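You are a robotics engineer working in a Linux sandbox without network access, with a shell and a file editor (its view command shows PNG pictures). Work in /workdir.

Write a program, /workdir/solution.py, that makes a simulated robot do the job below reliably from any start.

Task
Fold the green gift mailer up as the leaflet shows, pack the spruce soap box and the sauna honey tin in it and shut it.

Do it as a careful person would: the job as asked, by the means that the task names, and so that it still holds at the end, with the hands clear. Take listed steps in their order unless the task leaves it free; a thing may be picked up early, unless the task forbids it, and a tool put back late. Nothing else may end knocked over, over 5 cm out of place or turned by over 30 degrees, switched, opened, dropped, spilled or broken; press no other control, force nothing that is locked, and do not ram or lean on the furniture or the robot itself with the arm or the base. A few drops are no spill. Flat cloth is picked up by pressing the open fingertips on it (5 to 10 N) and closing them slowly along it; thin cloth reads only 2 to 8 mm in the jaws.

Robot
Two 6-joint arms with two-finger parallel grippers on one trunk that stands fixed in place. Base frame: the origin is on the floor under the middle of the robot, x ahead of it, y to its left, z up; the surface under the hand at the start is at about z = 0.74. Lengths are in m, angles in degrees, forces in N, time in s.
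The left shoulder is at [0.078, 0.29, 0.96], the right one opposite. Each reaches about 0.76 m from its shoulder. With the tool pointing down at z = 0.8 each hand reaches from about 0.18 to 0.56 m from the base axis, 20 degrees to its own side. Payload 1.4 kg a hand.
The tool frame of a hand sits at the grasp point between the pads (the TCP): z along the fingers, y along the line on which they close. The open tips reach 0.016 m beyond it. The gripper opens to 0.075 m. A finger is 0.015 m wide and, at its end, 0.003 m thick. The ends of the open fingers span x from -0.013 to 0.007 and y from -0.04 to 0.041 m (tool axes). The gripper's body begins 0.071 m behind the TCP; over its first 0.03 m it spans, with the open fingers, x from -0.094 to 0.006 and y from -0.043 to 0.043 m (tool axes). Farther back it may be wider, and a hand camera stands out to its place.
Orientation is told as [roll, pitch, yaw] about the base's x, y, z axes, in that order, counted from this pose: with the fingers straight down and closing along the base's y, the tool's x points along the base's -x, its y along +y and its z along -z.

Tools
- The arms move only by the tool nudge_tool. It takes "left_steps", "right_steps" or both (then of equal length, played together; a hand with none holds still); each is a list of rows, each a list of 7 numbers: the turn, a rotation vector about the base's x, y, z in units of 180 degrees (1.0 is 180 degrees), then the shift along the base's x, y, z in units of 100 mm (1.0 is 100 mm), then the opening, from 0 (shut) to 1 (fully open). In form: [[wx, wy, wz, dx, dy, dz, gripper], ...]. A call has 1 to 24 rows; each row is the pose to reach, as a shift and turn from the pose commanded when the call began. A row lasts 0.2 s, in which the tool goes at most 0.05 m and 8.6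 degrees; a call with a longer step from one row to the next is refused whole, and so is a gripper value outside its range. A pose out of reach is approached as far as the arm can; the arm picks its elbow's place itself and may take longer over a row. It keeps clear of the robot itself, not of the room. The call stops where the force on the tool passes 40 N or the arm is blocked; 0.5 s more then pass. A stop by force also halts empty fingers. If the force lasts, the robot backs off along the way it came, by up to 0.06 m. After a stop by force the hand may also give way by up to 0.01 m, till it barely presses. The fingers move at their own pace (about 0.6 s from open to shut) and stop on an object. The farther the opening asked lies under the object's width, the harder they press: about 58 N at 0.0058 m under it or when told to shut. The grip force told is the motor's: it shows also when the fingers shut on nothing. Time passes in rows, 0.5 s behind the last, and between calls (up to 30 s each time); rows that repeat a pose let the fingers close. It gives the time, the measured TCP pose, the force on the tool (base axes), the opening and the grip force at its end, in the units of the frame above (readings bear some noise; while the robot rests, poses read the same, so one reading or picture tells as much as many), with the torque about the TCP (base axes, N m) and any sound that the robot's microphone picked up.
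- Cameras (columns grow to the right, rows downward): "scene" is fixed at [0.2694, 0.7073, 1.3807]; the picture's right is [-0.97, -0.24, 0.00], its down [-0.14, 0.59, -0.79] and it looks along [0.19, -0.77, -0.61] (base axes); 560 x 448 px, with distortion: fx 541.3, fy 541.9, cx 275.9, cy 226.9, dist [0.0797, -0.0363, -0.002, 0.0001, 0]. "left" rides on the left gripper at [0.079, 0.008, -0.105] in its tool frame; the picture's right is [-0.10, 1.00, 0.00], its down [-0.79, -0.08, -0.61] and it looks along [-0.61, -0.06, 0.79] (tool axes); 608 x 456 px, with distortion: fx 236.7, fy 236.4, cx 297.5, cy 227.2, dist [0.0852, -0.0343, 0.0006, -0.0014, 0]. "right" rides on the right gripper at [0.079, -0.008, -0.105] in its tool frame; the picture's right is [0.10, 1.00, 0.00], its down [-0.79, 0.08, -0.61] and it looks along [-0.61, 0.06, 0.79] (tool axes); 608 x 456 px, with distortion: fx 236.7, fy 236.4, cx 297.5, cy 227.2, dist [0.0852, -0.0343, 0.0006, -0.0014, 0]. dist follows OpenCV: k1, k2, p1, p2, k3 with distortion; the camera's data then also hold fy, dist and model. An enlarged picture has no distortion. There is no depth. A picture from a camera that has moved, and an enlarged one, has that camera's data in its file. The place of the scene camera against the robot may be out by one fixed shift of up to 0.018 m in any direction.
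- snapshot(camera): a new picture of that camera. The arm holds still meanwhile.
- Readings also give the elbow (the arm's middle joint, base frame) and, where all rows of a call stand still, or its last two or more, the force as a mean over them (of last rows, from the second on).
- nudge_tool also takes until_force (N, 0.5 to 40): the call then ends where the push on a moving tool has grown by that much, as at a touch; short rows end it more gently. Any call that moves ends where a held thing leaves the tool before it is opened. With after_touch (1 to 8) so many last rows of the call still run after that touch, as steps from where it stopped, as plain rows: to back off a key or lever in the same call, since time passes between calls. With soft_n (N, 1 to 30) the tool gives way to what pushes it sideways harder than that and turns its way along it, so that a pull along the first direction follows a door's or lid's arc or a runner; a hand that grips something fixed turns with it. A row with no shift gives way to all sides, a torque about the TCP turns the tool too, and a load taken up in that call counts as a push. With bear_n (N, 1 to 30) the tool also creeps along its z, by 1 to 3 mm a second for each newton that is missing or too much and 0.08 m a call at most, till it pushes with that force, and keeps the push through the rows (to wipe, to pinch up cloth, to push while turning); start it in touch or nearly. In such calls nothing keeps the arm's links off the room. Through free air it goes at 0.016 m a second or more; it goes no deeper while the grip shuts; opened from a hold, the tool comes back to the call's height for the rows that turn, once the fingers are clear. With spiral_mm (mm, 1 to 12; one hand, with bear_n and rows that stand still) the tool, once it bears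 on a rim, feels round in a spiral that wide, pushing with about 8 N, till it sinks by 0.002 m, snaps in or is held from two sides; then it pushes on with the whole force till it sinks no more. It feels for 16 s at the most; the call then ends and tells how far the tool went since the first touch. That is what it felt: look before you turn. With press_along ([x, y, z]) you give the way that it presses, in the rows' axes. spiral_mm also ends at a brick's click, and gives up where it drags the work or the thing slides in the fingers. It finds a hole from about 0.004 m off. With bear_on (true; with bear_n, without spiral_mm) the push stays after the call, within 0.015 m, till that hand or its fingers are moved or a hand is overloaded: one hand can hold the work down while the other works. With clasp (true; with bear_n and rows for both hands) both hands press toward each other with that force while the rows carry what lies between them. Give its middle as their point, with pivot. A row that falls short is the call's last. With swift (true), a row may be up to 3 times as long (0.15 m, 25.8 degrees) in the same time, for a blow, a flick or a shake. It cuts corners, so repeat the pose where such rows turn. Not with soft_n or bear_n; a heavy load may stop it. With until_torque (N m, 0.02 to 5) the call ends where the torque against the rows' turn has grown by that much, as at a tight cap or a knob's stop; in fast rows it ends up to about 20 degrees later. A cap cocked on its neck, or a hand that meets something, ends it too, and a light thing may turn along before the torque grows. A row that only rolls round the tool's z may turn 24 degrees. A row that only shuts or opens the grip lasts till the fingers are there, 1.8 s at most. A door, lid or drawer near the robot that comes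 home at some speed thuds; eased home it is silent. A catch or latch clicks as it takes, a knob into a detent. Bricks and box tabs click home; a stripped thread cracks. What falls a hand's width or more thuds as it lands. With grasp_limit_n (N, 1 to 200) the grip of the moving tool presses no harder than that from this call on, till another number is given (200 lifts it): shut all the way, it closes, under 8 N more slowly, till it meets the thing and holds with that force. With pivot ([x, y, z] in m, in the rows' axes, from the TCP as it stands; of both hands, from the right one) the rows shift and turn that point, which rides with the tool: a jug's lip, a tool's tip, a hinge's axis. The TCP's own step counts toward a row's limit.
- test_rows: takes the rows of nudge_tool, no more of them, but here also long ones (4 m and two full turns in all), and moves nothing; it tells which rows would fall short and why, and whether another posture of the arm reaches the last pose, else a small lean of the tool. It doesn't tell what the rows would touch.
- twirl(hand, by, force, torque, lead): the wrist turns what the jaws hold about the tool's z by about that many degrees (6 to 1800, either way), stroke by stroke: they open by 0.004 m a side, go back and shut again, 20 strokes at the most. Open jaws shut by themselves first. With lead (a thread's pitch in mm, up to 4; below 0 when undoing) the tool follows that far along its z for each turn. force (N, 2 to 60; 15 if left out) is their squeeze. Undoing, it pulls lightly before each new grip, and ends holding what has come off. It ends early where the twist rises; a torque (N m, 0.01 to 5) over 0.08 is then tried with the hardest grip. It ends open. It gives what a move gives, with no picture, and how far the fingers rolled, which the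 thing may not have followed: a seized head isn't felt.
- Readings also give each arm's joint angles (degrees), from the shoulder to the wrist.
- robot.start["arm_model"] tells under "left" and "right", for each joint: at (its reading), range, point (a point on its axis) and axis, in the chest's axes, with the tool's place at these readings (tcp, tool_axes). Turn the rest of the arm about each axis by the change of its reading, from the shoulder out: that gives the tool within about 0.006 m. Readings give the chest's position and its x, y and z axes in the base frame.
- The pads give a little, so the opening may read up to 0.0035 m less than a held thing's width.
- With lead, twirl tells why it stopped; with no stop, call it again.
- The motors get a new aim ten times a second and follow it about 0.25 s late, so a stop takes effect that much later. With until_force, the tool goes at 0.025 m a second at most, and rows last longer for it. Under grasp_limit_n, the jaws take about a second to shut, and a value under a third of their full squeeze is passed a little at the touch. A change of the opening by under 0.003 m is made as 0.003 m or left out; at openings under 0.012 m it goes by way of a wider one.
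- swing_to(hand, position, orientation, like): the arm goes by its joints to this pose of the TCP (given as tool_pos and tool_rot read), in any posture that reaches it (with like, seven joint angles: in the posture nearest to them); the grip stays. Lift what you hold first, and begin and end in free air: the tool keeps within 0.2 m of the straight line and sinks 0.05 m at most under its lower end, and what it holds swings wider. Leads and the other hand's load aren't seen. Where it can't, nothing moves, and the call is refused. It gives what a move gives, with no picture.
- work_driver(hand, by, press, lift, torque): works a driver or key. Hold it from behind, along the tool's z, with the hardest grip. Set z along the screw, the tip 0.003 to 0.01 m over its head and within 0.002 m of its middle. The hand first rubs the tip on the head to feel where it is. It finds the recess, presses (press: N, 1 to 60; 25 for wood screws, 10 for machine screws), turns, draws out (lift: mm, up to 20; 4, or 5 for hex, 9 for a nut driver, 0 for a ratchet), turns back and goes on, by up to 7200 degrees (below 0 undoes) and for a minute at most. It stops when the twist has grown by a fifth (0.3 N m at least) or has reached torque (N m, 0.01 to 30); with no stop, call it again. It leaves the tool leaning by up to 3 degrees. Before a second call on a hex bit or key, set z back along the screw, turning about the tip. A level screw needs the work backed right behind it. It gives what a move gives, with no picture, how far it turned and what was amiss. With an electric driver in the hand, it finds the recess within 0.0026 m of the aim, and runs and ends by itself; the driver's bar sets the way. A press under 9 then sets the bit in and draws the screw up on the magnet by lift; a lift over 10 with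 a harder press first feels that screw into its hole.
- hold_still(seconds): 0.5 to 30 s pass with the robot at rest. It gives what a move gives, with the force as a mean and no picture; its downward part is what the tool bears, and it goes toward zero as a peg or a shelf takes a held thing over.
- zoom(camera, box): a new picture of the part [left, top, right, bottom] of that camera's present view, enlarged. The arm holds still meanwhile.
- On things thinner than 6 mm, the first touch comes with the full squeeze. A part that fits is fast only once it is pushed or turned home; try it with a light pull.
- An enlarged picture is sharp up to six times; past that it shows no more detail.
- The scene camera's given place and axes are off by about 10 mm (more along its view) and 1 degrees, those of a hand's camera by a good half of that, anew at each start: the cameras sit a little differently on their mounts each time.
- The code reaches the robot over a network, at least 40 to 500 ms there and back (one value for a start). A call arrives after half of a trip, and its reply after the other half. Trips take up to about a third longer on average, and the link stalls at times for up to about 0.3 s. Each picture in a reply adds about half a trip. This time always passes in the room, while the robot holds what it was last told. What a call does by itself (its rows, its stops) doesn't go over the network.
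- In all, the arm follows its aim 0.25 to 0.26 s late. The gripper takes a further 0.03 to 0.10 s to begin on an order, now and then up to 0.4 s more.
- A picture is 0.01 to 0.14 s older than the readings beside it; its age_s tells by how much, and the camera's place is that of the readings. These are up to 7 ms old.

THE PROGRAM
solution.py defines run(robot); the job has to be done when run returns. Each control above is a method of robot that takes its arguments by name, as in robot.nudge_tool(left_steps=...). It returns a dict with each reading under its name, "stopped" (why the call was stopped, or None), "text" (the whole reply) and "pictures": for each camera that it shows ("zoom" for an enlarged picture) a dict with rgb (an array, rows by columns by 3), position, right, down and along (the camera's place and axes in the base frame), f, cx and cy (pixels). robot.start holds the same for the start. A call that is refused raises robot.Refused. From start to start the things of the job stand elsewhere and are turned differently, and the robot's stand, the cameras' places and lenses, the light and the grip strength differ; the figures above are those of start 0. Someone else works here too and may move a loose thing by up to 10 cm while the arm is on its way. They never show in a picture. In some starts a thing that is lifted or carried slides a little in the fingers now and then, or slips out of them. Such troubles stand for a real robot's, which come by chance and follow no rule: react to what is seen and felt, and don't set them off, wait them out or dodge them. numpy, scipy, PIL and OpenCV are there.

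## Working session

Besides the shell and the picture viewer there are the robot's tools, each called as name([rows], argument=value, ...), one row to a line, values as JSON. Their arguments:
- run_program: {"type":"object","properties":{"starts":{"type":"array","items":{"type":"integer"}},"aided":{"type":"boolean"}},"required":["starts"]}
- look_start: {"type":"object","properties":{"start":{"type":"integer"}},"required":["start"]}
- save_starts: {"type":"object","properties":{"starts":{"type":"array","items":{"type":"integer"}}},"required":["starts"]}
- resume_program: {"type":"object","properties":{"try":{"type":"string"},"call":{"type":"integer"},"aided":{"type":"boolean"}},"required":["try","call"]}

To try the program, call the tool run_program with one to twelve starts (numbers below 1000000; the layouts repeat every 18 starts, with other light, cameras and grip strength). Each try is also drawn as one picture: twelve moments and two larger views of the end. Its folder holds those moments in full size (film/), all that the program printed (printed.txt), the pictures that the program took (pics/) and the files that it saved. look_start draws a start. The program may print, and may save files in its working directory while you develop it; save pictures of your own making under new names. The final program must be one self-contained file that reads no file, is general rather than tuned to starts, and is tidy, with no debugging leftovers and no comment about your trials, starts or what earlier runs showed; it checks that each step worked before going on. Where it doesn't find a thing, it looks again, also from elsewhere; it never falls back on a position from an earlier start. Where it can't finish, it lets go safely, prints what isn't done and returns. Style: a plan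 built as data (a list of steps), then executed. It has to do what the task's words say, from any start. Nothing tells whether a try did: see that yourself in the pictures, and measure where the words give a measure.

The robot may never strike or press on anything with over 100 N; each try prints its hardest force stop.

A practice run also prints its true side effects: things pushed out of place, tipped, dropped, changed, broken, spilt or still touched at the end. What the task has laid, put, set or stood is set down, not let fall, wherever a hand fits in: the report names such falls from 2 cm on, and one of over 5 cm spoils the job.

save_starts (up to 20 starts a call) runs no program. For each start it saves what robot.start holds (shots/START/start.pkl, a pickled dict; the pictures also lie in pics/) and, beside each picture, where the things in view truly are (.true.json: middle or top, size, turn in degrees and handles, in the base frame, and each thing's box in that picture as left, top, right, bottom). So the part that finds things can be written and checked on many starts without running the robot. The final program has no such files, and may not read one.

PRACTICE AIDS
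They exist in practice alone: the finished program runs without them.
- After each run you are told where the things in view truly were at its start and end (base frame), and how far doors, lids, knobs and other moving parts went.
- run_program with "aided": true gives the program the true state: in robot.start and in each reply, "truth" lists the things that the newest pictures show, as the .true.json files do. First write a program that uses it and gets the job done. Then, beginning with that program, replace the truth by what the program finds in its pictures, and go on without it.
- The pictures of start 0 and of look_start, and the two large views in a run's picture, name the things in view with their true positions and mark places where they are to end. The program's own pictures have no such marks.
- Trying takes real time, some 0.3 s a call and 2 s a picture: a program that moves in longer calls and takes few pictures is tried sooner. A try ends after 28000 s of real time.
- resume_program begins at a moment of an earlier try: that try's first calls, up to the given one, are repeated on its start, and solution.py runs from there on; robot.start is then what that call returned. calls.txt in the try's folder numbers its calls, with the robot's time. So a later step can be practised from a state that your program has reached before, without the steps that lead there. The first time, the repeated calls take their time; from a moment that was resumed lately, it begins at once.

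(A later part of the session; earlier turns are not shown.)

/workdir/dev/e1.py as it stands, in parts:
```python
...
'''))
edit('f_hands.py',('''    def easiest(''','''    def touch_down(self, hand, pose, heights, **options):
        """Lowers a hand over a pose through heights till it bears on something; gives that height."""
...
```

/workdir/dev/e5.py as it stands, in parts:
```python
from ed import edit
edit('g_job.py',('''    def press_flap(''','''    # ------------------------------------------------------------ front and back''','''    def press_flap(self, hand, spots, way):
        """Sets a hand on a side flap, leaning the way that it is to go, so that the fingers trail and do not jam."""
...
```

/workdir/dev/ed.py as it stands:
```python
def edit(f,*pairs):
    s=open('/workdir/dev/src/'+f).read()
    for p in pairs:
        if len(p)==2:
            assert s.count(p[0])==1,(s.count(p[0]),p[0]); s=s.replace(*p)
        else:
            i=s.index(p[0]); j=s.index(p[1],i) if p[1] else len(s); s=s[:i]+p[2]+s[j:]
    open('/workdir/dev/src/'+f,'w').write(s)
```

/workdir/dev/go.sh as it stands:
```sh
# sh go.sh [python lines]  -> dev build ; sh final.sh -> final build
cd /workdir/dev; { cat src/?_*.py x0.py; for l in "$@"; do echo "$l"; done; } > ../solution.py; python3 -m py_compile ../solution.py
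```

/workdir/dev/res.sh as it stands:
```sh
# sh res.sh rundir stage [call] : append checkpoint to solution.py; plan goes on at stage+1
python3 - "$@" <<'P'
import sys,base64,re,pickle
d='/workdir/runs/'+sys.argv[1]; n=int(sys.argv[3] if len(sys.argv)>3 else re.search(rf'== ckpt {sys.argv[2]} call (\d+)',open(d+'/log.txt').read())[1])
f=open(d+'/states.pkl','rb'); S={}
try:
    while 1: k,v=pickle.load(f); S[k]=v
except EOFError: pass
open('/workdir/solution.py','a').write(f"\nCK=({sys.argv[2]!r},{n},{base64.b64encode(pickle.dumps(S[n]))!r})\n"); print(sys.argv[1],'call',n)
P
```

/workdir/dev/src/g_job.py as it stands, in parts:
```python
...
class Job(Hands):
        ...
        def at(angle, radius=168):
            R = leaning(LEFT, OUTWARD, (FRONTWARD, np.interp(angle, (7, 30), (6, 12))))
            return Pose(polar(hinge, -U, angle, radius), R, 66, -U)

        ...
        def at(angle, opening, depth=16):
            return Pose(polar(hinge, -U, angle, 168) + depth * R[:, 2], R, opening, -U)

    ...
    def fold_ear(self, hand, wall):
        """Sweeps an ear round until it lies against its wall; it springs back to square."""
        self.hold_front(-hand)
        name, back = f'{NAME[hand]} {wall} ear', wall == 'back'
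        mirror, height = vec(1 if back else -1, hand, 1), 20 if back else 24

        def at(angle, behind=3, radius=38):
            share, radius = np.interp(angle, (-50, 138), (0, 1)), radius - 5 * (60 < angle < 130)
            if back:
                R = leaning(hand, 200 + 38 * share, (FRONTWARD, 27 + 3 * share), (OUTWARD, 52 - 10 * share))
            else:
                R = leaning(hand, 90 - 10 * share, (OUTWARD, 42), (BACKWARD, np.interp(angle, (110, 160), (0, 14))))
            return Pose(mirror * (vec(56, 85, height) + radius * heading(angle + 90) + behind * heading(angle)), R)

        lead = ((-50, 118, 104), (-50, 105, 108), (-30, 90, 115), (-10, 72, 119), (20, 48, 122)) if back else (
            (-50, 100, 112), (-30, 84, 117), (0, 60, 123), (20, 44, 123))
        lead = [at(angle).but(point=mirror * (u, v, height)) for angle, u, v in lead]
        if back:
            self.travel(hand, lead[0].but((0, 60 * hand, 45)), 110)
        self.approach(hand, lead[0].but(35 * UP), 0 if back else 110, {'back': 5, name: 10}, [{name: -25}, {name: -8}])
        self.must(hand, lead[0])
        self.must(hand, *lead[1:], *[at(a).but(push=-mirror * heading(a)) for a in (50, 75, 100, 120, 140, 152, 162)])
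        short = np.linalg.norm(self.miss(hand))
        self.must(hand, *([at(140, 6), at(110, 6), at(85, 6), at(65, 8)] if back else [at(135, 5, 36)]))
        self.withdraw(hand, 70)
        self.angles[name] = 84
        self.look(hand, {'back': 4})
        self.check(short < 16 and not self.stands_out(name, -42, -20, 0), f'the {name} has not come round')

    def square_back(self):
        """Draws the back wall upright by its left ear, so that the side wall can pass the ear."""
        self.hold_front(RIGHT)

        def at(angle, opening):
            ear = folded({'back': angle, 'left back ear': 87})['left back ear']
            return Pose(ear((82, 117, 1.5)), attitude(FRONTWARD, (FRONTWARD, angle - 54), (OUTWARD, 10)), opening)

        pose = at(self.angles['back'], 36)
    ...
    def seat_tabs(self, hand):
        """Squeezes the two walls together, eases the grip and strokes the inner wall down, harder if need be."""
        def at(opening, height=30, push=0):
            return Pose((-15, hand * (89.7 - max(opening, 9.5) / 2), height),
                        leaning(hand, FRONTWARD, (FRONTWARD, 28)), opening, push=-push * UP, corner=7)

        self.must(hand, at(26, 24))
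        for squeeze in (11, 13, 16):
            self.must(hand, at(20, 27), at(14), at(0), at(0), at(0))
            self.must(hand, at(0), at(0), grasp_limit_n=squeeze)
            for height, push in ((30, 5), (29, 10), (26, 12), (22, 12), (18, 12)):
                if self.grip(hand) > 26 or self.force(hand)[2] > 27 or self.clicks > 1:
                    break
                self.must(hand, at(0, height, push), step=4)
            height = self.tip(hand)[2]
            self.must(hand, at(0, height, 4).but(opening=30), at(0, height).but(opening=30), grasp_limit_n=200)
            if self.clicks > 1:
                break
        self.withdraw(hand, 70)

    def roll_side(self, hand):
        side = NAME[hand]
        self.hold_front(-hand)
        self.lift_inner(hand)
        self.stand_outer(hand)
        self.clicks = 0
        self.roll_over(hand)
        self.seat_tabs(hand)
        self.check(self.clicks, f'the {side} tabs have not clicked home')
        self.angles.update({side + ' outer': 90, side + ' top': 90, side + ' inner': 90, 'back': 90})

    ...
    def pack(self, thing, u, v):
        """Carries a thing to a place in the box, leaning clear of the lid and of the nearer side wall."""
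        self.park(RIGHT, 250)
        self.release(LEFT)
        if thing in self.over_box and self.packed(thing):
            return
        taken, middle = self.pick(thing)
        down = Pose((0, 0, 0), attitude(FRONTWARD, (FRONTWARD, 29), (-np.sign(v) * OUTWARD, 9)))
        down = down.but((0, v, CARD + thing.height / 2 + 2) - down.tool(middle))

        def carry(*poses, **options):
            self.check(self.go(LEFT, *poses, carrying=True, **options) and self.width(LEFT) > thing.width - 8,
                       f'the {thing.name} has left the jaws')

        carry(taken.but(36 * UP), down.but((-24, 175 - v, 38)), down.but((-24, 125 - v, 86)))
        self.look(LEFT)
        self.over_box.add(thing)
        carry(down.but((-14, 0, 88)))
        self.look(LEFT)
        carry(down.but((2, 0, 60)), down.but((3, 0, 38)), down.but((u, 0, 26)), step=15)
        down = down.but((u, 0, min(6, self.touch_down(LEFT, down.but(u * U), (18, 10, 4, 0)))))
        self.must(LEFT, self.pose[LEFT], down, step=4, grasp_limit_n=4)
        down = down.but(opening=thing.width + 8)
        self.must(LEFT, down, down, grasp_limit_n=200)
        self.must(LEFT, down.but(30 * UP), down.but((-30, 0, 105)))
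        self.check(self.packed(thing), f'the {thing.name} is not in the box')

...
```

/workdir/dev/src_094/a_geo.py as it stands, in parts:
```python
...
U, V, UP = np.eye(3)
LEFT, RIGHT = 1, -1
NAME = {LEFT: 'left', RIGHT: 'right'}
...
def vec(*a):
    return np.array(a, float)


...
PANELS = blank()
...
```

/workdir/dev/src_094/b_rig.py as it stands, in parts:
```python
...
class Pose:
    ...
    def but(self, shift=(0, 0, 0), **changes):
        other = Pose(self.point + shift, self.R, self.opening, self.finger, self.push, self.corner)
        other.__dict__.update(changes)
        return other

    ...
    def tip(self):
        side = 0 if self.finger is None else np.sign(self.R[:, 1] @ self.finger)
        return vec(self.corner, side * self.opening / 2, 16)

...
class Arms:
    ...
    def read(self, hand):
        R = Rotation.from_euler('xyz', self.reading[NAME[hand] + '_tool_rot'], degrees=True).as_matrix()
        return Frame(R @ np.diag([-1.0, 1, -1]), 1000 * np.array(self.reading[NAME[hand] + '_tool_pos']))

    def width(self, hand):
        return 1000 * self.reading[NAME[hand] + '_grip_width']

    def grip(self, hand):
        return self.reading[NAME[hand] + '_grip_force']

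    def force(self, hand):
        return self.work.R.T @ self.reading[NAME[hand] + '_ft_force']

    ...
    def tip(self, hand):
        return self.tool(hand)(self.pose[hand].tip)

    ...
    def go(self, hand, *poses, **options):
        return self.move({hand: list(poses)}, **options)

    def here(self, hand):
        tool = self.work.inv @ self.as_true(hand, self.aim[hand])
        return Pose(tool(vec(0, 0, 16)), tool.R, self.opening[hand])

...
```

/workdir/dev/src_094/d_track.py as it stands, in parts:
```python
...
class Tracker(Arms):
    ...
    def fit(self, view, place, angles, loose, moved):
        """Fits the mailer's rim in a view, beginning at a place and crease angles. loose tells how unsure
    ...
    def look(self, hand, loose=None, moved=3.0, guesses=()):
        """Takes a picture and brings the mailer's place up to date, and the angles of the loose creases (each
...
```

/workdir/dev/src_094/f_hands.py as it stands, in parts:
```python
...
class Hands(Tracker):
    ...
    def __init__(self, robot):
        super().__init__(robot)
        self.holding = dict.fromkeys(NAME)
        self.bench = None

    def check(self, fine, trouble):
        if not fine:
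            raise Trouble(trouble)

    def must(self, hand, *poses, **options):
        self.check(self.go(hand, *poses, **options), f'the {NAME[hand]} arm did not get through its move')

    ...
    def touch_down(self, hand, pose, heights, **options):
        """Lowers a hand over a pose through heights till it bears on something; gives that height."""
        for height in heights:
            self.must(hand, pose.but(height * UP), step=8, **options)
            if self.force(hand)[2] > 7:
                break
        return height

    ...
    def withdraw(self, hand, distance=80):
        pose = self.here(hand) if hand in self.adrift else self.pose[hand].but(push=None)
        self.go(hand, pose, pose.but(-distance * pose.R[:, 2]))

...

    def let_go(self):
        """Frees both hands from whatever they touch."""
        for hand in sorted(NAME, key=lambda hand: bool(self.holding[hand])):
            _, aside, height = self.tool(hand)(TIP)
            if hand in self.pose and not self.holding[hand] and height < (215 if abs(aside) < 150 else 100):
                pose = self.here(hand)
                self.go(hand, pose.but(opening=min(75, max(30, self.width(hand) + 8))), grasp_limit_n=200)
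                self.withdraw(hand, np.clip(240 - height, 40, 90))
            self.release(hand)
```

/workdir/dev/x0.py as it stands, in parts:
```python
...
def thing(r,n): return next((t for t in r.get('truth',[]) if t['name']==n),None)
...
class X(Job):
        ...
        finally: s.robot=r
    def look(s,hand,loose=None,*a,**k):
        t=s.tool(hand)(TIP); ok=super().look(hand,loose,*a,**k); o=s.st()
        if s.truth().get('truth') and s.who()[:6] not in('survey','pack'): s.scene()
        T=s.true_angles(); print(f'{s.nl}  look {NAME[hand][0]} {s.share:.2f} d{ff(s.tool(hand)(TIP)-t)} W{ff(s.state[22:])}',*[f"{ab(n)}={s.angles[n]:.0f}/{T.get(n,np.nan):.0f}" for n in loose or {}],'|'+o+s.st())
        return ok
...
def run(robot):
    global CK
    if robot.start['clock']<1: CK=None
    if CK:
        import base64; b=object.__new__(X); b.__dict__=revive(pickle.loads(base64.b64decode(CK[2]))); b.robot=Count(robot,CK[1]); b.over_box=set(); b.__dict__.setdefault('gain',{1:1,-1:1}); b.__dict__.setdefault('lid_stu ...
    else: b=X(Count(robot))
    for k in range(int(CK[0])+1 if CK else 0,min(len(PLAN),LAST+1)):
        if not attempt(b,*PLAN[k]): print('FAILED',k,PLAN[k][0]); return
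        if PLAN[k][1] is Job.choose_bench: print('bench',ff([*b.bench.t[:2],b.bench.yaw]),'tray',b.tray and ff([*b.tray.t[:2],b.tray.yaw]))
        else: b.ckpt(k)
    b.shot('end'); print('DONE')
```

```bash
cd /workdir/dev && cat src/d_track.py src/e_things.py; ls /workdir /workdir/v | head -60
```

```text
# ---------------------------------------------------------------- knowing where the hands and the mailer are
ARM_DOUBT = vec(1, 1.8, 1.8, 2.5, 2, 4, 0.5, 0.5, 0.8, 0.8, 1.5)     # joint zeros, tool tilt, tool shift
LOOK_DOUBT = vec(1.6, 1.6, 1.3, 0.35, 0.35, 0.3)                     # what these leave unexplained
ARM_PART = {LEFT: slice(0, 11), RIGHT: slice(11, 22)}
MAILER_PART = slice(22, 25)
TIP = vec(0, 0, 16)


def sag(hand, q):
    tool, points, axes = arm_at(hand, q)
    masses = ((0.8, tool((-30, 0, -100)), 6), (0.5, points[4], 4), (1.0, points[2:4].mean(0), 3),
              (1.2, points[1:3].mean(0), 2))
    return SAG * sum(-9.81e-3 * m * np.cross(axes, c - points)[:, 2] * (np.arange(6) < n) for m, c, n in masses)


def nudged(tool, by):
    """A tool frame shifted, and turned about its tip."""
    R = turn(by[3:]) @ tool.R
    return Frame(R, tool(TIP) + by[:3] - R @ TIP)


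def true_tool(hand, q, errors, rest):
    """Where the tool is at the joint angles q (with their sag), given the arm's errors."""
    return nudged(arm_at(hand, q + errors[:6])[0] @ Frame(turn(vec(*errors[6:8], 0)), errors[8:]), rest)


class Tracker(Arms):
    """Arms that learn their own errors, the mailer's place and its creases from the hands' pictures."""

    def __init__(self, robot):
        super().__init__(robot)
        self.state = np.zeros(25)
        self.doubt = np.diag(np.r_[ARM_DOUBT, ARM_DOUBT, 0, 0, 0] ** 2)
        self.rest = {h: np.zeros(6) for h in NAME}
        first = {h: View(robot.start['pictures'][NAME[h]]) for h in NAME}
        self.gain = {h: np.clip(190 / np.percentile(first[h].bright, 90), 1, 3) for h in NAME}
        self.mount = {h: self.read(h).inv @ first[h].camera for h in NAME}
        self.mount_errors = {h: [] for h in NAME}
        self.angles, self.view, self.share = dict.fromkeys(PANELS, 0.0), None, 0.0

    def as_true(self, hand, tool):
        q = joints(hand, tool)
        if q is None:
            return tool
        return true_tool(hand, q + sag(hand, q), self.state[ARM_PART[hand]], self.rest[hand])

    def as_read(self, hand, tool):
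        errors = self.state[ARM_PART[hand]]
        q = joints(hand, nudged(tool, -self.rest[hand]) @ Frame(turn(vec(*errors[6:8], 0)), errors[8:]).inv)
        return tool if q is None else arm_at(hand, q - errors[:6] - sag(hand, q))[0]

    def picture(self, hand):
        """A new view from a hand, with the joint angles at which it was taken."""
        view = View(self.robot.snapshot(camera=NAME[hand])['pictures'][NAME[hand]], self.gain[hand])
        view.hand = hand
        view.q = joints(hand, view.camera @ self.mount[hand].inv)
        if view.q is None:
            raise Trouble(f'the {NAME[hand]} arm is stretched too far to tell where it looks')
        view.q = view.q + sag(hand, view.q)
        if self.width(hand) > 55:
            error = mount_error(view, self.mount[hand], self.width(hand))
            self.mount_errors[hand] += [] if error is None else [error]
        return view

    def eye(self, view, state=None, rest=None):
        """Where the camera of a view truly was."""
        hand, errors = view.hand, self.mount_errors[view.hand]
        mount = remounted(self.mount[hand], np.median(errors, 0)) if errors else self.mount[hand]
        state, rest = self.state if state is None else state, self.rest[hand] if rest is None else rest
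        return true_tool(hand, view.q, state[ARM_PART[hand]], rest) @ mount

    def fit(self, view, place, angles, loose, moved):
        """Fits the mailer's rim in a view, beginning at a place and crease angles. loose tells how unsure
        the angles are and moved how unsure the place is. Gives the share of the rim that fits, and the result."""
        prior = np.r_[self.state[:22], place, np.zeros(6), [angles.get(name, 0.0) for name in loose]]
        doubt = np.diag(np.r_[np.zeros(22), moved, moved, moved / 2, LOOK_DOUBT, list(loose.values())] ** 2)
        doubt[:25, :25] += self.doubt
        root = np.linalg.inv(np.linalg.cholesky(doubt))

        def unpack(x):
            return self.eye(view, x, x[25:31]).inv @ on_table(*x[MAILER_PART]), {**angles, **dict(zip(loose, x[31:]))}

        used = np.r_[ARM_PART[view.hand], 22:len(prior)]
        x, information = prior.copy(), root.T @ root
        for reach in (28, 20, 14, 9, 6, 4, 3):
            seen, now = unpack(x)
            points, owners, pixels, normals, tried = match_rim(view, seen, now, reach)
            if len(points) < 25:
                return 0.0, None
            shape = placed(points, owners, now)

            def misses(seen, shape):
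                return np.sum((view.project(seen(shape)) - pixels) * normals, 1)

            base, slopes = misses(seen, shape), np.zeros((len(points), len(x)))
            for k in used:
                other, bent = unpack(x + 0.05 * (np.arange(len(x)) == k))
                slopes[:, k] = (misses(other, placed(points, owners, bent) if k > 30 else shape) - base) / 0.05
            change = np.zeros(len(x))
            for _ in range(6):
                weights = 1 / (1 + ((base + slopes @ change) / (reach / 4)) ** 2) / max(1.5, reach / 2) ** 2
                information = root.T @ root + slopes.T @ (slopes * weights[:, None])
                change = np.linalg.solve(information, root.T @ root @ (prior - x) - slopes.T @ (weights * base))
            x += change
        share = np.sum(np.abs(base + slopes @ change) < 1.5) / max(tried, 40)
        return share, (x, np.linalg.inv(information), unpack(x)[1])

    def accept(self, view, result):
        x, doubt, self.angles = result
        self.state, self.doubt, self.rest[view.hand] = x[:25], doubt[:25, :25], x[25:31]
        self.work = on_table(*x[MAILER_PART])

    def search(self, view, seeds, angles):
        """The place at which the mailer covers the green of a view best."""
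        eye, shape = self.eye(view).inv, outlines(angles)

        def climb(place, steps):
            best = view.cover(eye @ on_table(*place), shape)
            for step in steps:
                for _ in range(6):
                    tries = [place + way * step * vec(1, 1, 0.4) for way in np.vstack([np.eye(3), -np.eye(3)])]
                    scores = [view.cover(eye @ on_table(*p), shape) for p in tries]
                    if max(scores) <= best:
                        break
                    best, place = max(scores), tries[int(np.argmax(scores))]
            return best, tuple(place)

        rough = sorted((climb(np.asarray(seed, float), (40, 20)) for seed in seeds), reverse=True)
        return np.array(max(climb(np.array(place), (10, 5, 2.5)) for _, place in rough[:3])[1])

    def look(self, hand, loose=None, moved=3.0, guesses=()):
        """Takes a picture and brings the mailer's place up to date, and the angles of the loose creases (each
        with how unsure it is), beginning at the guess that suits the picture best. Tells whether it was found."""
        self.view = view = self.picture(hand)
        place, loose = self.state[MAILER_PART], loose or {}
        angles = max(({**self.angles, **guess} for guess in [*guesses, {}]),
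                     key=lambda angles: view.cover(self.eye(view).inv @ self.work, outlines(angles)))
        share, result = self.fit(view, place, angles, loose, moved) if moved < 50 else (0.0, None)
        if share < 0.7:
            turns = range(-30, 31, 30) if moved < 150 else range(-180, 180, 30)
            seeds = [place + (dx, dy, a) for dx, dy in ((0, 0), (70, 0), (-70, 0), (0, 70), (0, -70)) for a in turns]
            again = self.fit(view, self.search(view, seeds, angles), angles, loose, 25.0)
            share, result = again if again[0] > max(share + 0.1, 0.65) else (share, result)
        elif np.abs((result[0][MAILER_PART] - place) * (1, 1, 2)).max() > 3 * max(moved, 2):
            again = self.fit(view, result[0][MAILER_PART], angles, loose, 25.0)
            share, result = again if again[0] > share - 0.03 else (share, result)
        self.share = share
        if share > 0.5:
            self.accept(view, result)
        return share > 0.5

    def stands_out(self, name, *others):
        """Whether the last picture shows green beyond the mailer, where a flap would be at one of these angles."""
        seen = self.eye(self.view).inv @ self.work
        beyond = cv2.dilate(silhouette(self.view, seen, self.angles), np.ones((13, 13))) == 0
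        patches = [self.view.greenness[beyond & (silhouette(self.view, seen, {**self.angles, name: angle}) > 0)]
                   for angle in others]
        return any(len(patch) > 100 and np.mean(patch > 0.13) > 0.7 for patch in patches)

    def shift_work(self, frame):
        """Takes note that the hands are moving the mailer to a place."""
        self.work, self.state[MAILER_PART] = frame, (*frame.t[:2], frame.yaw)
        self.doubt[MAILER_PART, MAILER_PART] += np.diag([10.0, 10, 5]) ** 2


# ---------------------------------------------------------------- the things to pack, and their tray
BLUE, YELLOW = 0, 1


def tints(view):
    """How blue and how yellow each pixel is beside the table; the mailer counts as neither."""
    r, g, b = cv2.split(np.log(cv2.GaussianBlur(view.rgb, (0, 0), 0.8) + 6))
    blue, yellow = b - g, g - r - 0.9 * (b - g)
    wood = (view.bright > 110) & (r - g > 0.15)
    mailer = cv2.morphologyEx((view.greenness > 0.1).astype(np.uint8), cv2.MORPH_OPEN, np.ones((5, 5))) > 0
    return [np.where(mailer, -0.3, tint - (np.median(tint[wood]) if wood.sum() > 5000 else usual)).astype(np.float32)
            for tint, usual in ((blue, -0.25), (yellow, -0.05))]


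class Thing:
    """A flat thing, round if it has no length, that is told by its outline in one of the tints."""

    def __init__(self, name, length, width, height, tint, span, contrast):
        self.name, self.width, self.height, self.round = name, width, height, length is None
        self.tint, self.span, self.contrast = tint, span, contrast
        if self.round:
            self.outward = np.array([heading(a) for a in range(0, 360, 15)])
            self.rim = self.outward * width / 2
        else:
            self.outward = np.repeat([U, V, -U, -V], 6, 0)
            along = np.cross(UP, self.outward) * np.tile(np.linspace(-0.8, 0.8, 6), 4)[:, None]
            self.rim = (self.outward + along) * vec(length, width, 0) / 2

    def shade(self, view):
        return np.clip(tints(view)[self.tint], *self.span)

    def spot(self, views, near=None):
        """Roughly where its top lies in (view, camera) pairs, or None."""
        cell, margin, top = 3.0, 50, TABLE + 3 + self.height
        x0, x1, y0, y1 = (180, 700, -400, 480) if near is None else np.repeat(near[:2], 2) + (-120, 120, -120, 120)
        x, y = np.mgrid[x0 - margin * cell:x1 + margin * cell:cell, y0 - margin * cell:y1 + margin * cell:cell]
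        total, count = np.zeros(x.shape), np.zeros(x.shape)
        for view, eye in views:
            points = eye.inv(np.dstack([x, y, np.full(x.shape, top)]))
            lit = np.where((view.bright > 50) | (view.greenness > 0.1), self.shade(view), np.nan)
            values = sample(lit, view.project(points))
            weight = np.isfinite(values) * (points[..., 2] > 50) * (300 / np.linalg.norm(points, axis=2)) ** 2
            total, count = total + np.nan_to_num(values) * weight, count + weight
        total, count = (cv2.GaussianBlur(a, (0, 0), 0.8) for a in (total, count))
        plan = np.where(count > 0.05, total / np.maximum(count, 0.05), np.nan).astype(np.float32)

        def shifted(by):
            i, j = np.round(by[:2] / cell).astype(int) + margin
            return plan[i:i + len(x) - 2 * margin, j:j + x.shape[1] - 2 * margin]

        best, place = self.contrast, None
        for yaw in range(0, 1 if self.round else 180, 6):
            R = turn(UP, yaw)
            steps = np.nan_to_num([shifted(R @ (p - 6 * n)) - shifted(R @ (p + 10 * n))
                                   for p, n in zip(self.rim, self.outward)])
            score = np.sort(steps, 0)[3:12].mean(0)
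            i, j = np.add(np.unravel_index(score.argmax(), score.shape), margin)
            if score.max() > best:
                best, place = score.max(), on_table(x[i, j], y[i, j], yaw, top)
        return place

    def lies_in(self, view, eye, box):
        """Whether its top is seen on the green floor of the box at a place."""
        u, v = np.mgrid[-44:45:2, -70:71:2]
        points = eye.inv(box(np.dstack([u, v, np.full(u.shape, CARD + self.height)])))
        r, g, b = cv2.split(sample(cv2.GaussianBlur(view.rgb, (0, 0), 1.5), view.project(points)))
        its = (r > np.maximum(0.85 * g, 23)) & ((b < 0.62 * g) == (self.tint == YELLOW))
        area = 4 * cv2.morphologyEx(its.astype(np.uint8), cv2.MORPH_OPEN, np.ones((4, 4))).sum()
        return area > 0.4 * cv2.contourArea(np.float32(self.rim[:, :2]))

    def fit(self, view, eye, place):
        """Fits its outline in one view, beginning at a place of its top. Gives that place, or None."""
        shade, first, top = self.shade(view), vec(*place.t[:2], place.yaw), place.t[2]
        x = first.copy()
        for reach in (14, 8, 4):
            seen = eye.inv @ on_table(*x, top)
            facing = np.sum(seen(self.rim) * (self.outward @ seen.R.T), 1) < 0
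            rim = self.rim - np.outer(facing, UP) * self.height * (1 if self.round else 0.5)
            pixels = view.project(seen(rim))
            way = view.project(seen(rim + np.cross(UP, self.outward))) - pixels
            normals = way[:, ::-1] * (-1, 1) / np.linalg.norm(way, axis=1, keepdims=True)
            offsets = np.arange(-reach - 2, reach + 2.1, 0.5)
            lines = sample(shade, pixels[:, None] + normals[:, None] * offsets[:, None])
            drop = np.nan_to_num(lines[:, :-8] + lines[:, 2:-6] - lines[:, 6:-2] - lines[:, 8:]) / 2
            found = drop.max(1) > self.contrast
            edges = pixels + normals * offsets[4:-4][drop.argmax(1)][:, None]

            def misses(x):
                off = np.sum((view.project((eye.inv @ on_table(*x, top))(rim)) - edges) * normals, 1)
                return np.r_[np.where(facing, off / 3, off)[found], (x - first) / (30, 30, 20)]

            x = least_squares(misses, x, loss='soft_l1').x
        fitting = np.sum(np.abs(misses(x)[:-3]) < (1.2 if self.round else 2.5))
        return on_table(*x, top) if fitting > len(rim) / 2 else None


SOAP = Thing('spruce soap box', 80, 50, 19, BLUE, (-0.15, 0.25), 0.06)
TIN = Thing('sauna honey tin', None, 54, 18, YELLOW, (0.1, 0.6), 0.08)
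TRAY = Thing('tray', 220, 130, 6, YELLOW, (0.0, 0.16), 0.03)
/workdir:
L
__pycache__
dev
pics
runs
shots
solution.py
start0
v

/workdir/v:
077_start3_413.png
077_start5_321.png
077_start5_323.png
077_start5_326.png
077_start5_331.png
081_start0_136.png
081_start0_453.png
081_start10_206.png
081_start11_409.png
081_start11_427.png
081_start11_471.png
081_start14_465.png
081_start16_100.png
081_start16_76.png
081_start1_90.png
081_start4_113.png
081_start4_142.png
081_start8_105.png
082_start0_466.png
084_start2_427.png
084_start2_446.png
084_start2_461.png
084_start6_436.png
085_start13_121.png
085_start13_127.png
085_start16_417.png
085_start16_429.png
085_start27_11.png
085_start27_2.png
085_start27_5.png
085_start32_145.png
090_start32_146.png
090_start32_148.png
091_start0_348.png
091_start0_350.png
091_start0_358.png
091_start0_404.png
092_start16_503.png
094_start33_227.png
094_start33_233.png
l16.png
leaf.png
m.png
scenes0.png
scenes1.png
top.png
```

View /workdir/v/leaf.png

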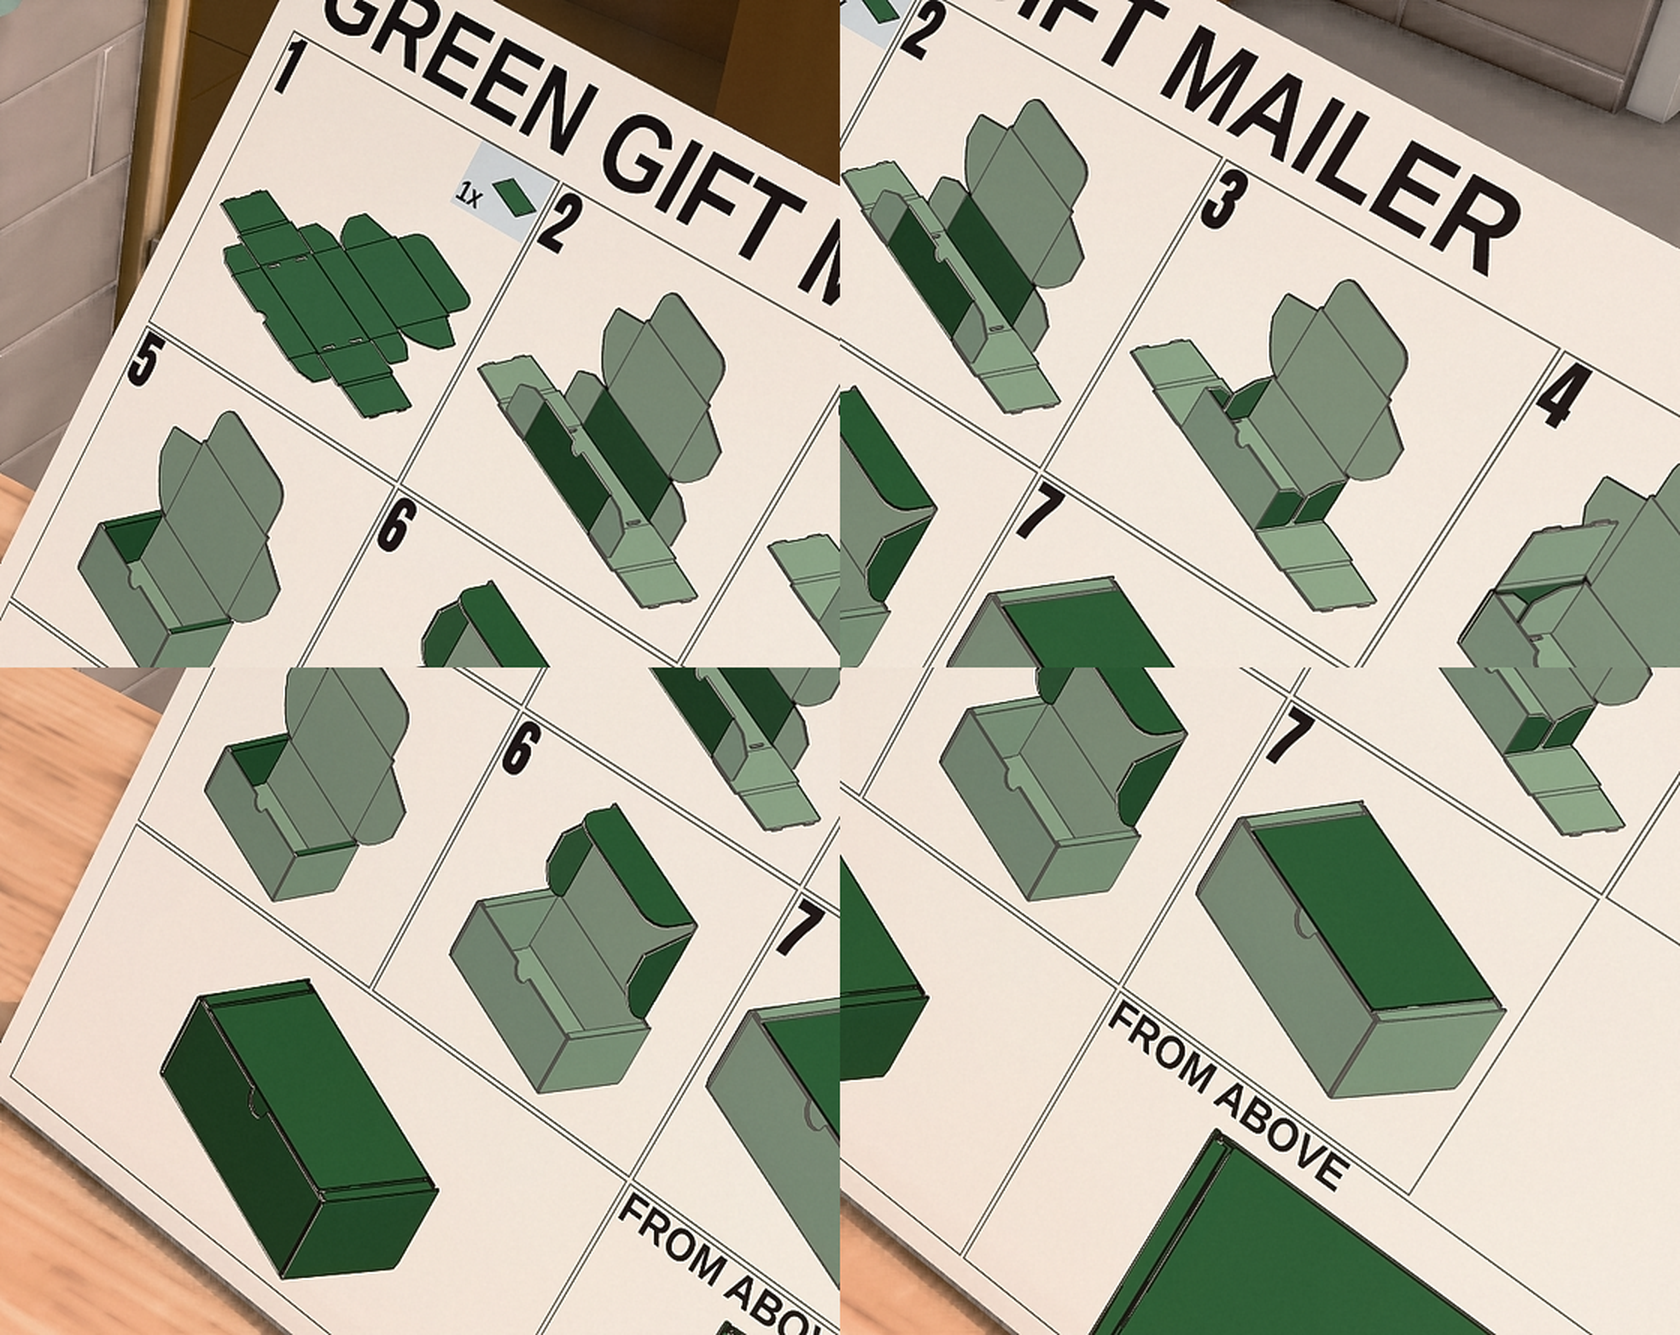

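```bash
cd /workdir/dev && cp -r src src_095 && python3 - <<'P'
from ed import edit
edit('g_job.py',
("if self.grip(hand) > 26 or self.force(hand)[2] > 27 or self.clicks > 1:","if self.grip(hand) > 26 or self.force(hand)[2] > 27:"))
P
sh go.sh "LAST=16"; sh res.sh 095_start33 11
```

```text
095_start33 call 169
```

resume_program(try="095_start33", call=169, aided=true)

```text
start 33: the program ran to its end; ended at 349 s after 129 calls; force stops 0; side effects: none; picture: runs/096_start33/film.png
truly, at the start (base frame, m): green gift mailer middle [0.429, -0.151, 0.741], turned -126.0 degrees; spruce soap box middle [0.507, 0.226, 0.753], turned 101.0 degrees; green gift mailer inside top [0.432, -0.154, 0.743], turned -126.0 degrees; sauna honey tin middle [0.415, 0.214, 0.753], turned 91.0 degrees; green gift mailer front wall middle [0.36, -0.103, 0.741], turned to 0.0 degrees (shut 90.0, open 0.0); green gift mailer right front ear middle [0.298, -0.192, 0.741], turned to -0.0 degrees (shut 90.0, open 0.0); green gift mailer right outer wall middle [0.36, -0.248, 0.741], turned to -0.0 degrees (shut 90.0, open 0.0); green gift mailer left front ear middle [0.424, -0.015, 0.741], turned to -0.0 degrees (shut 90.0, open 0.0); water jug middle [0.485, 0.72, 0.912], turned -70.0 degrees; green gift mailer right wall top middle [0.34, -0.276, 0.741], turned to 0.0 degrees (shut 90.0, open 0.0); green gift mailer right inner wall middle [0.321, -0.303, 0.741], turned to 0.0 degrees (shut 90.0, open 0.0); green gift mailer left outer wall middle [0.498, -0.055, 0.741], turned to -0.0 degrees (shut 90.0, open 0.0); green gift mailer back wall middle [0.498, -0.201, 0.741], turned to -0.0 degrees (shut 90.0, open 0.0); green gift mailer right back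 ear middle [0.434, -0.288, 0.741], turned to 0.0 degrees (shut 90.0, open 0.0); green gift mailer left wall top middle [0.518, -0.027, 0.741], turned to 0.0 degrees (shut 90.0, open 0.0); green gift mailer left back ear middle [0.56, -0.111, 0.741], turned to 0.0 degrees (shut 90.0, open 0.0)
truly, at the end (base frame, m): green gift mailer middle [0.41, -0.093, 0.741], turned -103.0 degrees; spruce soap box middle [0.413, -0.128, 0.752], turned 168.0 degrees; green gift mailer inside top [0.414, -0.094, 0.743], turned -103.0 degrees; sauna honey tin middle [0.415, 0.214, 0.753], turned 91.0 degrees; green gift mailer left lid wing middle [0.486, -0.008, 0.855], turned to -1.4 degrees (shut 90.0, open 0.0); green gift mailer left wall top middle [0.429, -0.01, 0.803], turned to 79.7 degrees (shut 90.0, open 0.0); green gift mailer left outer wall middle [0.429, -0.007, 0.772], turned to 89.6 degrees (shut 90.0, open 0.0); green gift mailer left inner wall middle [0.428, -0.013, 0.774], turned to 99.5 degrees (shut 90.0, open 0.0); green gift mailer left back ear middle [0.458, -0.017, 0.771], turned to 89.5 degrees (shut 90.0, open 0.0); green gift mailer right lid wing middle [0.442, -0.202, 0.855], turned to 0.1 degrees (shut 90.0, open 0.0); green gift mailer right wall top middle [0.391, -0.176, 0.803], turned to 80.2 degrees (shut 90.0, open 0.0); small order tray middle [0.462, 0.22, 0.745], turned 97.0 degrees; green gift mailer right outer wall middle [0.39, -0.179, 0.772], turned to 89.6 degrees (shut 90.0, open 0.0); green gift mailer right front ear middle [0.362, -0.169, 0.771], turned to 89.5 degrees (shut 90.0, open 0.0); green gift mailer right inner wall middle [0.392, -0.172, 0.774], turned to 99.0 degrees (shut 90.0, open 0.0); green gift mailer lid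 middle [0.464, -0.105, 0.855], turned to -0.4 degrees (shut 90.0, open 0.0)
truly, parts that move: green gift mailer front wall turns from 90 (shut) to 0 (open) degrees: 0 at the start, 0 to 156.6 on the way, 90.1 at the end; green gift mailer right front ear turns from 90 (shut) to 0 (open) degrees: -0 at the start, -47.4 to 164.6 on the way, 89.5 at the end; green gift mailer right outer wall turns from 90 (shut) to 0 (open) degrees: -0 at the start, -0 to 90.4 on the way, 89.6 at the end; green gift mailer left front ear turns from 90 (shut) to 0 (open) degrees: -0 at the start, -47.4 to 167.4 on the way, 89.5 at the end; green gift mailer right wall top turns from 90 (shut) to 0 (open) degrees: 0 at the start, -0.3 to 99.6 on the way, 80.2 at the end; green gift mailer right inner wall turns from 90 (shut) to 0 (open) degrees: 0 at the start, 0 to 110.9 on the way, 99 at the end; green gift mailer left outer wall turns from 90 (shut) to 0 (open) degrees: -0 at the start, -0 to 91 on the way, 89.6 at the end; green gift mailer back wall turns from 90 (shut) to 0 (open) degrees: -0 at the start, -0 to 159.4 on the way, 89.5 at the end
```

```bash
cd /workdir/dev && grep -E "seat_tabs|SOUND|ckpt|Trouble" ../runs/096*/log.txt | cut -c1-170
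```

```text
203 seat_tabs<roll_side l -17,81,23 e-2,4,-1 F-3,4,-1 g24/4.8 |
204 seat_tabs<roll_side l -17,88,27 e-2,3,-3 F5,-2,-5 g9/53.1 | li=110 lt=70
205 seat_tabs<roll_side l -17,88,27 e-2,3,-3 F5,-2,-5 g9/13.3 |
206 seat_tabs<roll_side l -18,88,24 e-3,3,-6 F2,0,4 g9/12.8 |
207 seat_tabs<roll_side l -19,88,22 e-4,3,-7 F-2,2,13 g9/13.9 | li=108 lt=72
   SOUND click, click
208 seat_tabs<roll_side l -19,88,18 e-4,3,-8 F-1,1,13 g10/10.0 | B=87 li=101 lt=80
209 seat_tabs<roll_side l -18,88,14 e-3,3,-8 F-1,1,14 g10/10.9 |
210 seat_tabs<roll_side l -18,87,9 e-3,2,-9 F-3,3,14 g10/9.7 |
211 seat_tabs<roll_side l -15,86,8 e0,1,-1 F1,0,-2 g30/0.1 |
212 withdraw<seat_tabs l -36,84,77 e2,-1,0 F4,-2,0 g30/0.1 |
== ckpt 13 call 212 t=246.0 roll the left side over its ears | B=87 F=90 lbe=89 lfe=90 li=101 lo=90 lt=80 L=0 rbe=85 rfe=85 ro=0 412,-93,0,-14,0
259 seat_tabs<roll_side r -18,-80,21 e-3,-4,-3 F-2,-3,1 g27/1.3 | ri=60 M(415,-94,1,-13,0)
260 seat_tabs<roll_side r -19,-89,25 e-4,-4,-5 F3,2,-11 g9/52.1 | ri=111 rt=69
261 seat_tabs<roll_side r -19,-90,25 e-4,-5,-5 F4,3,-10 g9/13.3 |
262 seat_tabs<roll_side r -20,-90,24 e-5,-5,-6 F4,1,4 g9/12.6 |
263 seat_tabs<roll_side r -20,-90,22 e-5,-5,-7 F2,1,7 g9/12.3 |
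   SOUND click, click
264 seat_tabs<roll_side r -20,-90,20 e-5,-5,-6 F-3,-1,18 g9/15.1 | ri=100 rt=80
265 seat_tabs<roll_side r -20,-89,15 e-5,-4,-7 F-1,-2,12 g10/9.5 |
266 seat_tabs<roll_side r -20,-89,11 e-5,-4,-7 F0,-2,13 g10/10.4 |
267 seat_tabs<roll_side r -15,-85,10 e0,0,-1 F1,-1,-1 g30/0.1 | B=89
268 withdraw<seat_tabs r -33,-81,78 e5,3,-1 F1,1,-1 g30/0.1 |
== ckpt 15 call 268 t=311.2 roll the right side over its ears | B=89 F=90 lbe=89 lfe=90 li=101 lo=90 lt=80 L=0 rbe=89 rfe=89 ri=100 ro=90 rt=80 415,-94,1,-13,0
== ckpt 16 call 297 t=349.3 pack the spruce soap box | B=89 F=90 lbe=89 lfe=90 li=101 lo=90 lt=80 L=0 rbe=89 rfe=89 ri=100 ro=90 rt=80 410,-93,0,-13,0
```

```bash
cd /workdir/dev && python3 - <<'P'
from ed import edit
edit('g_job.py',
("if self.grip(hand) > 26 or self.force(hand)[2] > 27:","if self.grip(hand) > 26 or self.force(hand)[2] > 27 or self.clicks > 1:"),
('''strokes the inner wall down, harder if need be."""''','''strokes the inner wall down, harder if need be.
        Gives how far aside the jaws have felt the walls to stand."""'''),
("""            height = self.tip(hand)[2]
            self.must(hand, at(0, height, 4)""","""            _, aside, height = self.tip(hand)
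            self.must(hand, at(0, height, 4)"""),
("""                break
        self.withdraw(hand, 70)

    def roll_side""",'''                break
        self.withdraw(hand, 70)
        return aside

    def flatten_top(self, hand, aside):
        """Presses the top of a rolled side down, so that its tabs sit at their full depth."""
        pose = self.pose[hand].but(point=vec(-20, aside - 2 * hand, 64), opening=0)
        self.must(hand, pose.but(14 * UP), pose.but(12 * UP), pose.but(8 * UP))
        self.touch_down(hand, pose, (3, 0, -3, -6))
        self.must(hand, self.pose[hand].but(push=-0.5 * max(0, 24 - self.force(hand)[2]) * UP))
        self.must(hand, pose.but((-12, 0, 22)))

    def roll_side'''),
("""        self.seat_tabs(hand)
        self.check(self.clicks, f'the {side} tabs have not clicked home')
""","""        aside = self.seat_tabs(hand)
        self.check(self.clicks, f'the {side} tabs have not clicked home')
        self.flatten_top(hand, aside)
"""))
P
sh go.sh "LAST=15"; sh res.sh 095_start33 11
```

```text
095_start33 call 169
```

resume_program(try="095_start33", call=169, aided=true)

```text
start 33: the program ran to its end; ended at 321 s after 112 calls; force stops 0; side effects: gift box front is still touched; picture: runs/097_start33/film.png
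truly, at the start (base frame, m): green gift mailer middle [0.429, -0.151, 0.741], turned -126.0 degrees; spruce soap box middle [0.507, 0.226, 0.753], turned 101.0 degrees; green gift mailer inside top [0.432, -0.154, 0.743], turned -126.0 degrees; sauna honey tin middle [0.415, 0.214, 0.753], turned 91.0 degrees; green gift mailer front wall middle [0.36, -0.103, 0.741], turned to 0.0 degrees (shut 90.0, open 0.0); green gift mailer right front ear middle [0.298, -0.192, 0.741], turned to -0.0 degrees (shut 90.0, open 0.0); green gift mailer right outer wall middle [0.36, -0.248, 0.741], turned to -0.0 degrees (shut 90.0, open 0.0); green gift mailer left front ear middle [0.424, -0.015, 0.741], turned to -0.0 degrees (shut 90.0, open 0.0); water jug middle [0.485, 0.72, 0.912], turned -70.0 degrees; green gift mailer right wall top middle [0.34, -0.276, 0.741], turned to 0.0 degrees (shut 90.0, open 0.0); green gift mailer right inner wall middle [0.321, -0.303, 0.741], turned to 0.0 degrees (shut 90.0, open 0.0); green gift mailer left outer wall middle [0.498, -0.055, 0.741], turned to -0.0 degrees (shut 90.0, open 0.0); green gift mailer back wall middle [0.498, -0.201, 0.741], turned to -0.0 degrees (shut 90.0, open 0.0); green gift mailer right back ear middle [0.434, -0.288, 0.741], turned to 0.0 degrees (shut 90.0, open 0.0); green gift mailer left wall top middle [0.518, -0.027, 0.741], turned to 0.0 degrees (shut 90.0, open 0.0); green gift mailer left back ear middle [0.56, -0.111, 0.741], turned to 0.0 degrees (shut 90.0, open 0.0)
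truly, at the end (base frame, m): green gift mailer middle [0.397, -0.089, 0.742], turned -100.0 degrees; spruce soap box middle [0.507, 0.226, 0.753], turned 101.0 degrees; sauna honey tin middle [0.415, 0.214, 0.753], turned 91.0 degrees; green gift mailer front wall middle [0.344, -0.08, 0.772], turned to 90.3 degrees (shut 90.0, open 0.0); green gift mailer right wall top middle [0.382, -0.173, 0.803], turned to 90.4 degrees (shut 90.0, open 0.0); green gift mailer left inner wall middle [0.411, -0.009, 0.772], turned to 86.6 degrees (shut 90.0, open 0.0); green gift mailer left wall top middle [0.412, -0.005, 0.802], turned to 92.8 degrees (shut 90.0, open 0.0); green gift mailer left outer wall middle [0.412, -0.002, 0.772], turned to 89.6 degrees (shut 90.0, open 0.0); green gift mailer right front ear middle [0.352, -0.168, 0.77], turned to 89.5 degrees (shut 90.0, open 0.0); green gift mailer right inner wall middle [0.383, -0.169, 0.773], turned to 88.9 degrees (shut 90.0, open 0.0); green gift mailer right outer wall middle [0.381, -0.176, 0.772], turned to 89.5 degrees (shut 90.0, open 0.0); green gift mailer right lid wing middle [0.434, -0.197, 0.855], turned to 0.1 degrees (shut 90.0, open 0.0); green gift mailer right back ear middle [0.412, -0.178, 0.771], turned to 89.5 degrees (shut 90.0, open 0.0); green gift mailer back wall middle [0.45, -0.099, 0.772], turned to 89.4 degrees (shut 90.0, open 0.0); green gift mailer lid middle [0.451, -0.099, 0.855], turned to -0.3 degrees (shut 90.0, open 0.0); green gift mailer left lid wing middle [0.469, -0.001, 0.855], turned to -1.4 degrees (shut 90.0, open 0.0)
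truly, parts that move: green gift mailer front wall turns from 90 (shut) to 0 (open) degrees: 0 at the start, 0 to 90.5 on the way, 90.3 at the end; green gift mailer right front ear turns from 90 (shut) to 0 (open) degrees: -0 at the start, -0 to 90.1 on the way, 89.5 at the end; green gift mailer right outer wall turns from 90 (shut) to 0 (open) degrees: -0 at the start, -0 to 90.4 on the way, 89.5 at the end; green gift mailer left front ear turns from 90 (shut) to 0 (open) degrees: -0 at the start, -0 to 90.2 on the way, 89.5 at the end; green gift mailer right wall top turns from 90 (shut) to 0 (open) degrees: 0 at the start, -0.2 to 99.8 on the way, 90.4 at the end; green gift mailer right inner wall turns from 90 (shut) to 0 (open) degrees: 0 at the start, 0 to 108.6 on the way, 88.9 at the end; green gift mailer left outer wall turns from 90 (shut) to 0 (open) degrees: -0 at the start, -0 to 90.5 on the way, 89.6 at the end; green gift mailer back wall turns from 90 (shut) to 0 (open) degrees: -0 at the start, -0 to 89.4 on the way, 89.4 at the end
```

```bash
cd /workdir/dev && grep -E "flatten|SOUND|ckpt|Trouble" ../runs/097*/log.txt | cut -c1-170
```

```text
   SOUND click, click
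215 flatten_top<roll_side l -21,87,72 e-1,1,0 F-1,0,2 g0/37.1 |
216 touch_down<flatten_top l -20,86,68 e0,0,1 F0,-1,1 g0/36.5 |
217 touch_down<flatten_top l -20,86,67 e0,0,3 F-2,1,6 g0/36.6 |
218 touch_down<flatten_top l -20,86,66 e0,-1,5 F-2,0,12 g0/36.5 |
219 flatten_top<roll_side l -21,85,63 e-1,-1,2 F-4,1,20 g0/36.6 | li=86 lt=94
220 flatten_top<roll_side l -32,84,86 e0,-2,0 F2,-2,0 g0/36.8 |
== ckpt 13 call 220 t=253.0 roll the left side over its ears | B=87 F=90 lbe=90 lfe=90 li=86 lo=90 lt=94 L=0 rbe=85 rfe=85 ro=0 412,-93,1,-14,0
   SOUND click, click
275 flatten_top<roll_side r -24,-92,71 e-4,-3,-1 F-3,-1,0 g0/37.7 |
276 touch_down<flatten_top r -25,-91,67 e-5,-2,0 F0,0,2 g0/36.8 |
277 touch_down<flatten_top r -24,-91,64 e-4,-2,0 F0,1,3 g0/36.8 |
278 touch_down<flatten_top r -24,-90,62 e-4,-1,1 F-3,0,9 g0/37.1 |
279 flatten_top<roll_side r -25,-90,60 e-5,0,-1 F-5,-2,22 g0/37.8 | ri=89 rt=91
280 flatten_top<roll_side r -34,-88,86 e-2,2,0 F0,0,-2 g0/37.1 |
== ckpt 15 call 280 t=320.9 roll the right side over its ears | B=89 F=90 lbe=90 lfe=90 li=86 lo=90 lt=94 L=0 rbe=89 rfe=90 ri=89 ro=89 rt=91 396,-88,1,-11,0
```

```bash
cd /workdir/dev && sh lg.sh 095_start35 340 348 | cut -c1-140; python3 - <<'P'
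from ed import edit
edit('g_job.py',("aside - 2 * hand, 64)","aside - 3.5 * hand, 64)"))
edit('d_track.py',
("self.angles, self.view, self.share = dict.fromkeys(PANELS, 0.0), None, 0.0","self.angles, self.view = dict.fromkeys(PANELS, 0.0), None"),
("        self.share = share\n",""))
edit('f_hands.py',
('''    def let_go(self):
        """Frees both hands from whatever they touch."""
        for hand in sorted(NAME, key=lambda hand: bool(self.holding[hand])):
''','''    def set_down(self, hand):
        """Lowers what a hand carries till it rests on something."""
        pose = self.here(hand)
        for drop in np.arange(0, pose.point[2] - 6, 5):
            if not self.go(hand, pose.but(-drop * UP)) or self.force(hand)[2] > 7:
                break

    def let_go(self):
        """Frees both hands from whatever they carry or touch."""
        for hand in sorted(NAME, key=lambda hand: bool(self.holding[hand])):
            if self.carries[hand] and self.width(hand) > 15:
                self.set_down(hand)
            self.carries[hand] = False
'''),
("        self.holding = dict.fromkeys(NAME)\n","        self.holding, self.carries = dict.fromkeys(NAME), dict.fromkeys(NAME, False)\n"))
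edit('g_job.py',
("        carry(taken.but(36 * UP),","        self.carries[LEFT] = True\n        carry(taken.but(36 * UP),"),
("        down = down.but(opening=thing.width + 8)\n","        self.carries[LEFT] = False\n        down = down.but(opening=thing.width + 8)\n"))
s=open('x0.py').read()
s=s.replace("    def look(s,hand,loose=None,*a,**k):\n","    def fit(s,*a):\n        r=super().fit(*a); s.share=max(s.share,r[0]); return r\n    def look(s,hand,loose=None,*a,**k):\n        s.share=0\n")
s=s.replace("b.__dict__.setdefault('lid_stuck',False);","b.__dict__.setdefault('lid_stuck',False); b.__dict__.setdefault('carries',{1:False,-1:False});")
open('x0.py','w').write(s)
P
sh go.sh
```

```text
356 push_on l 23,104,111 e-6,-1,-4 F3,2,-3 g43 | lw=39
357 push_on l 15,91,115 e-8,-3,-2 F6,2,0 g56 | lw=62
358 push_on l 15,78,115 e-7,-2,1 F-3,2,0 g56 | lw=84
359 fold_wing l 36,56,105 e0,4,-2 F-6,3,3 g56/1.6 | B=88 lw=136 L=2
   ! stopped in row 3 (left hand): the held thing left the tool; the commanded pose is now the measured one []
361 fold_wing l 51,52,101 e0,5,-6 F0,3,-4 g5/27.9 | lw=172
362 fold_wing l 26,96,108 e1,-1,1 F-5,0,0 g56 | lw=96 L=5
== ckpt 20 call 363 t=444.8 fold the left wing of the lid | B=88 F=90 lbe=90 lfe=89 li=101 lo=90 lt=80 lw=96 L=5 rbe=90 rfe=90 ri=100 ro=90 
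```

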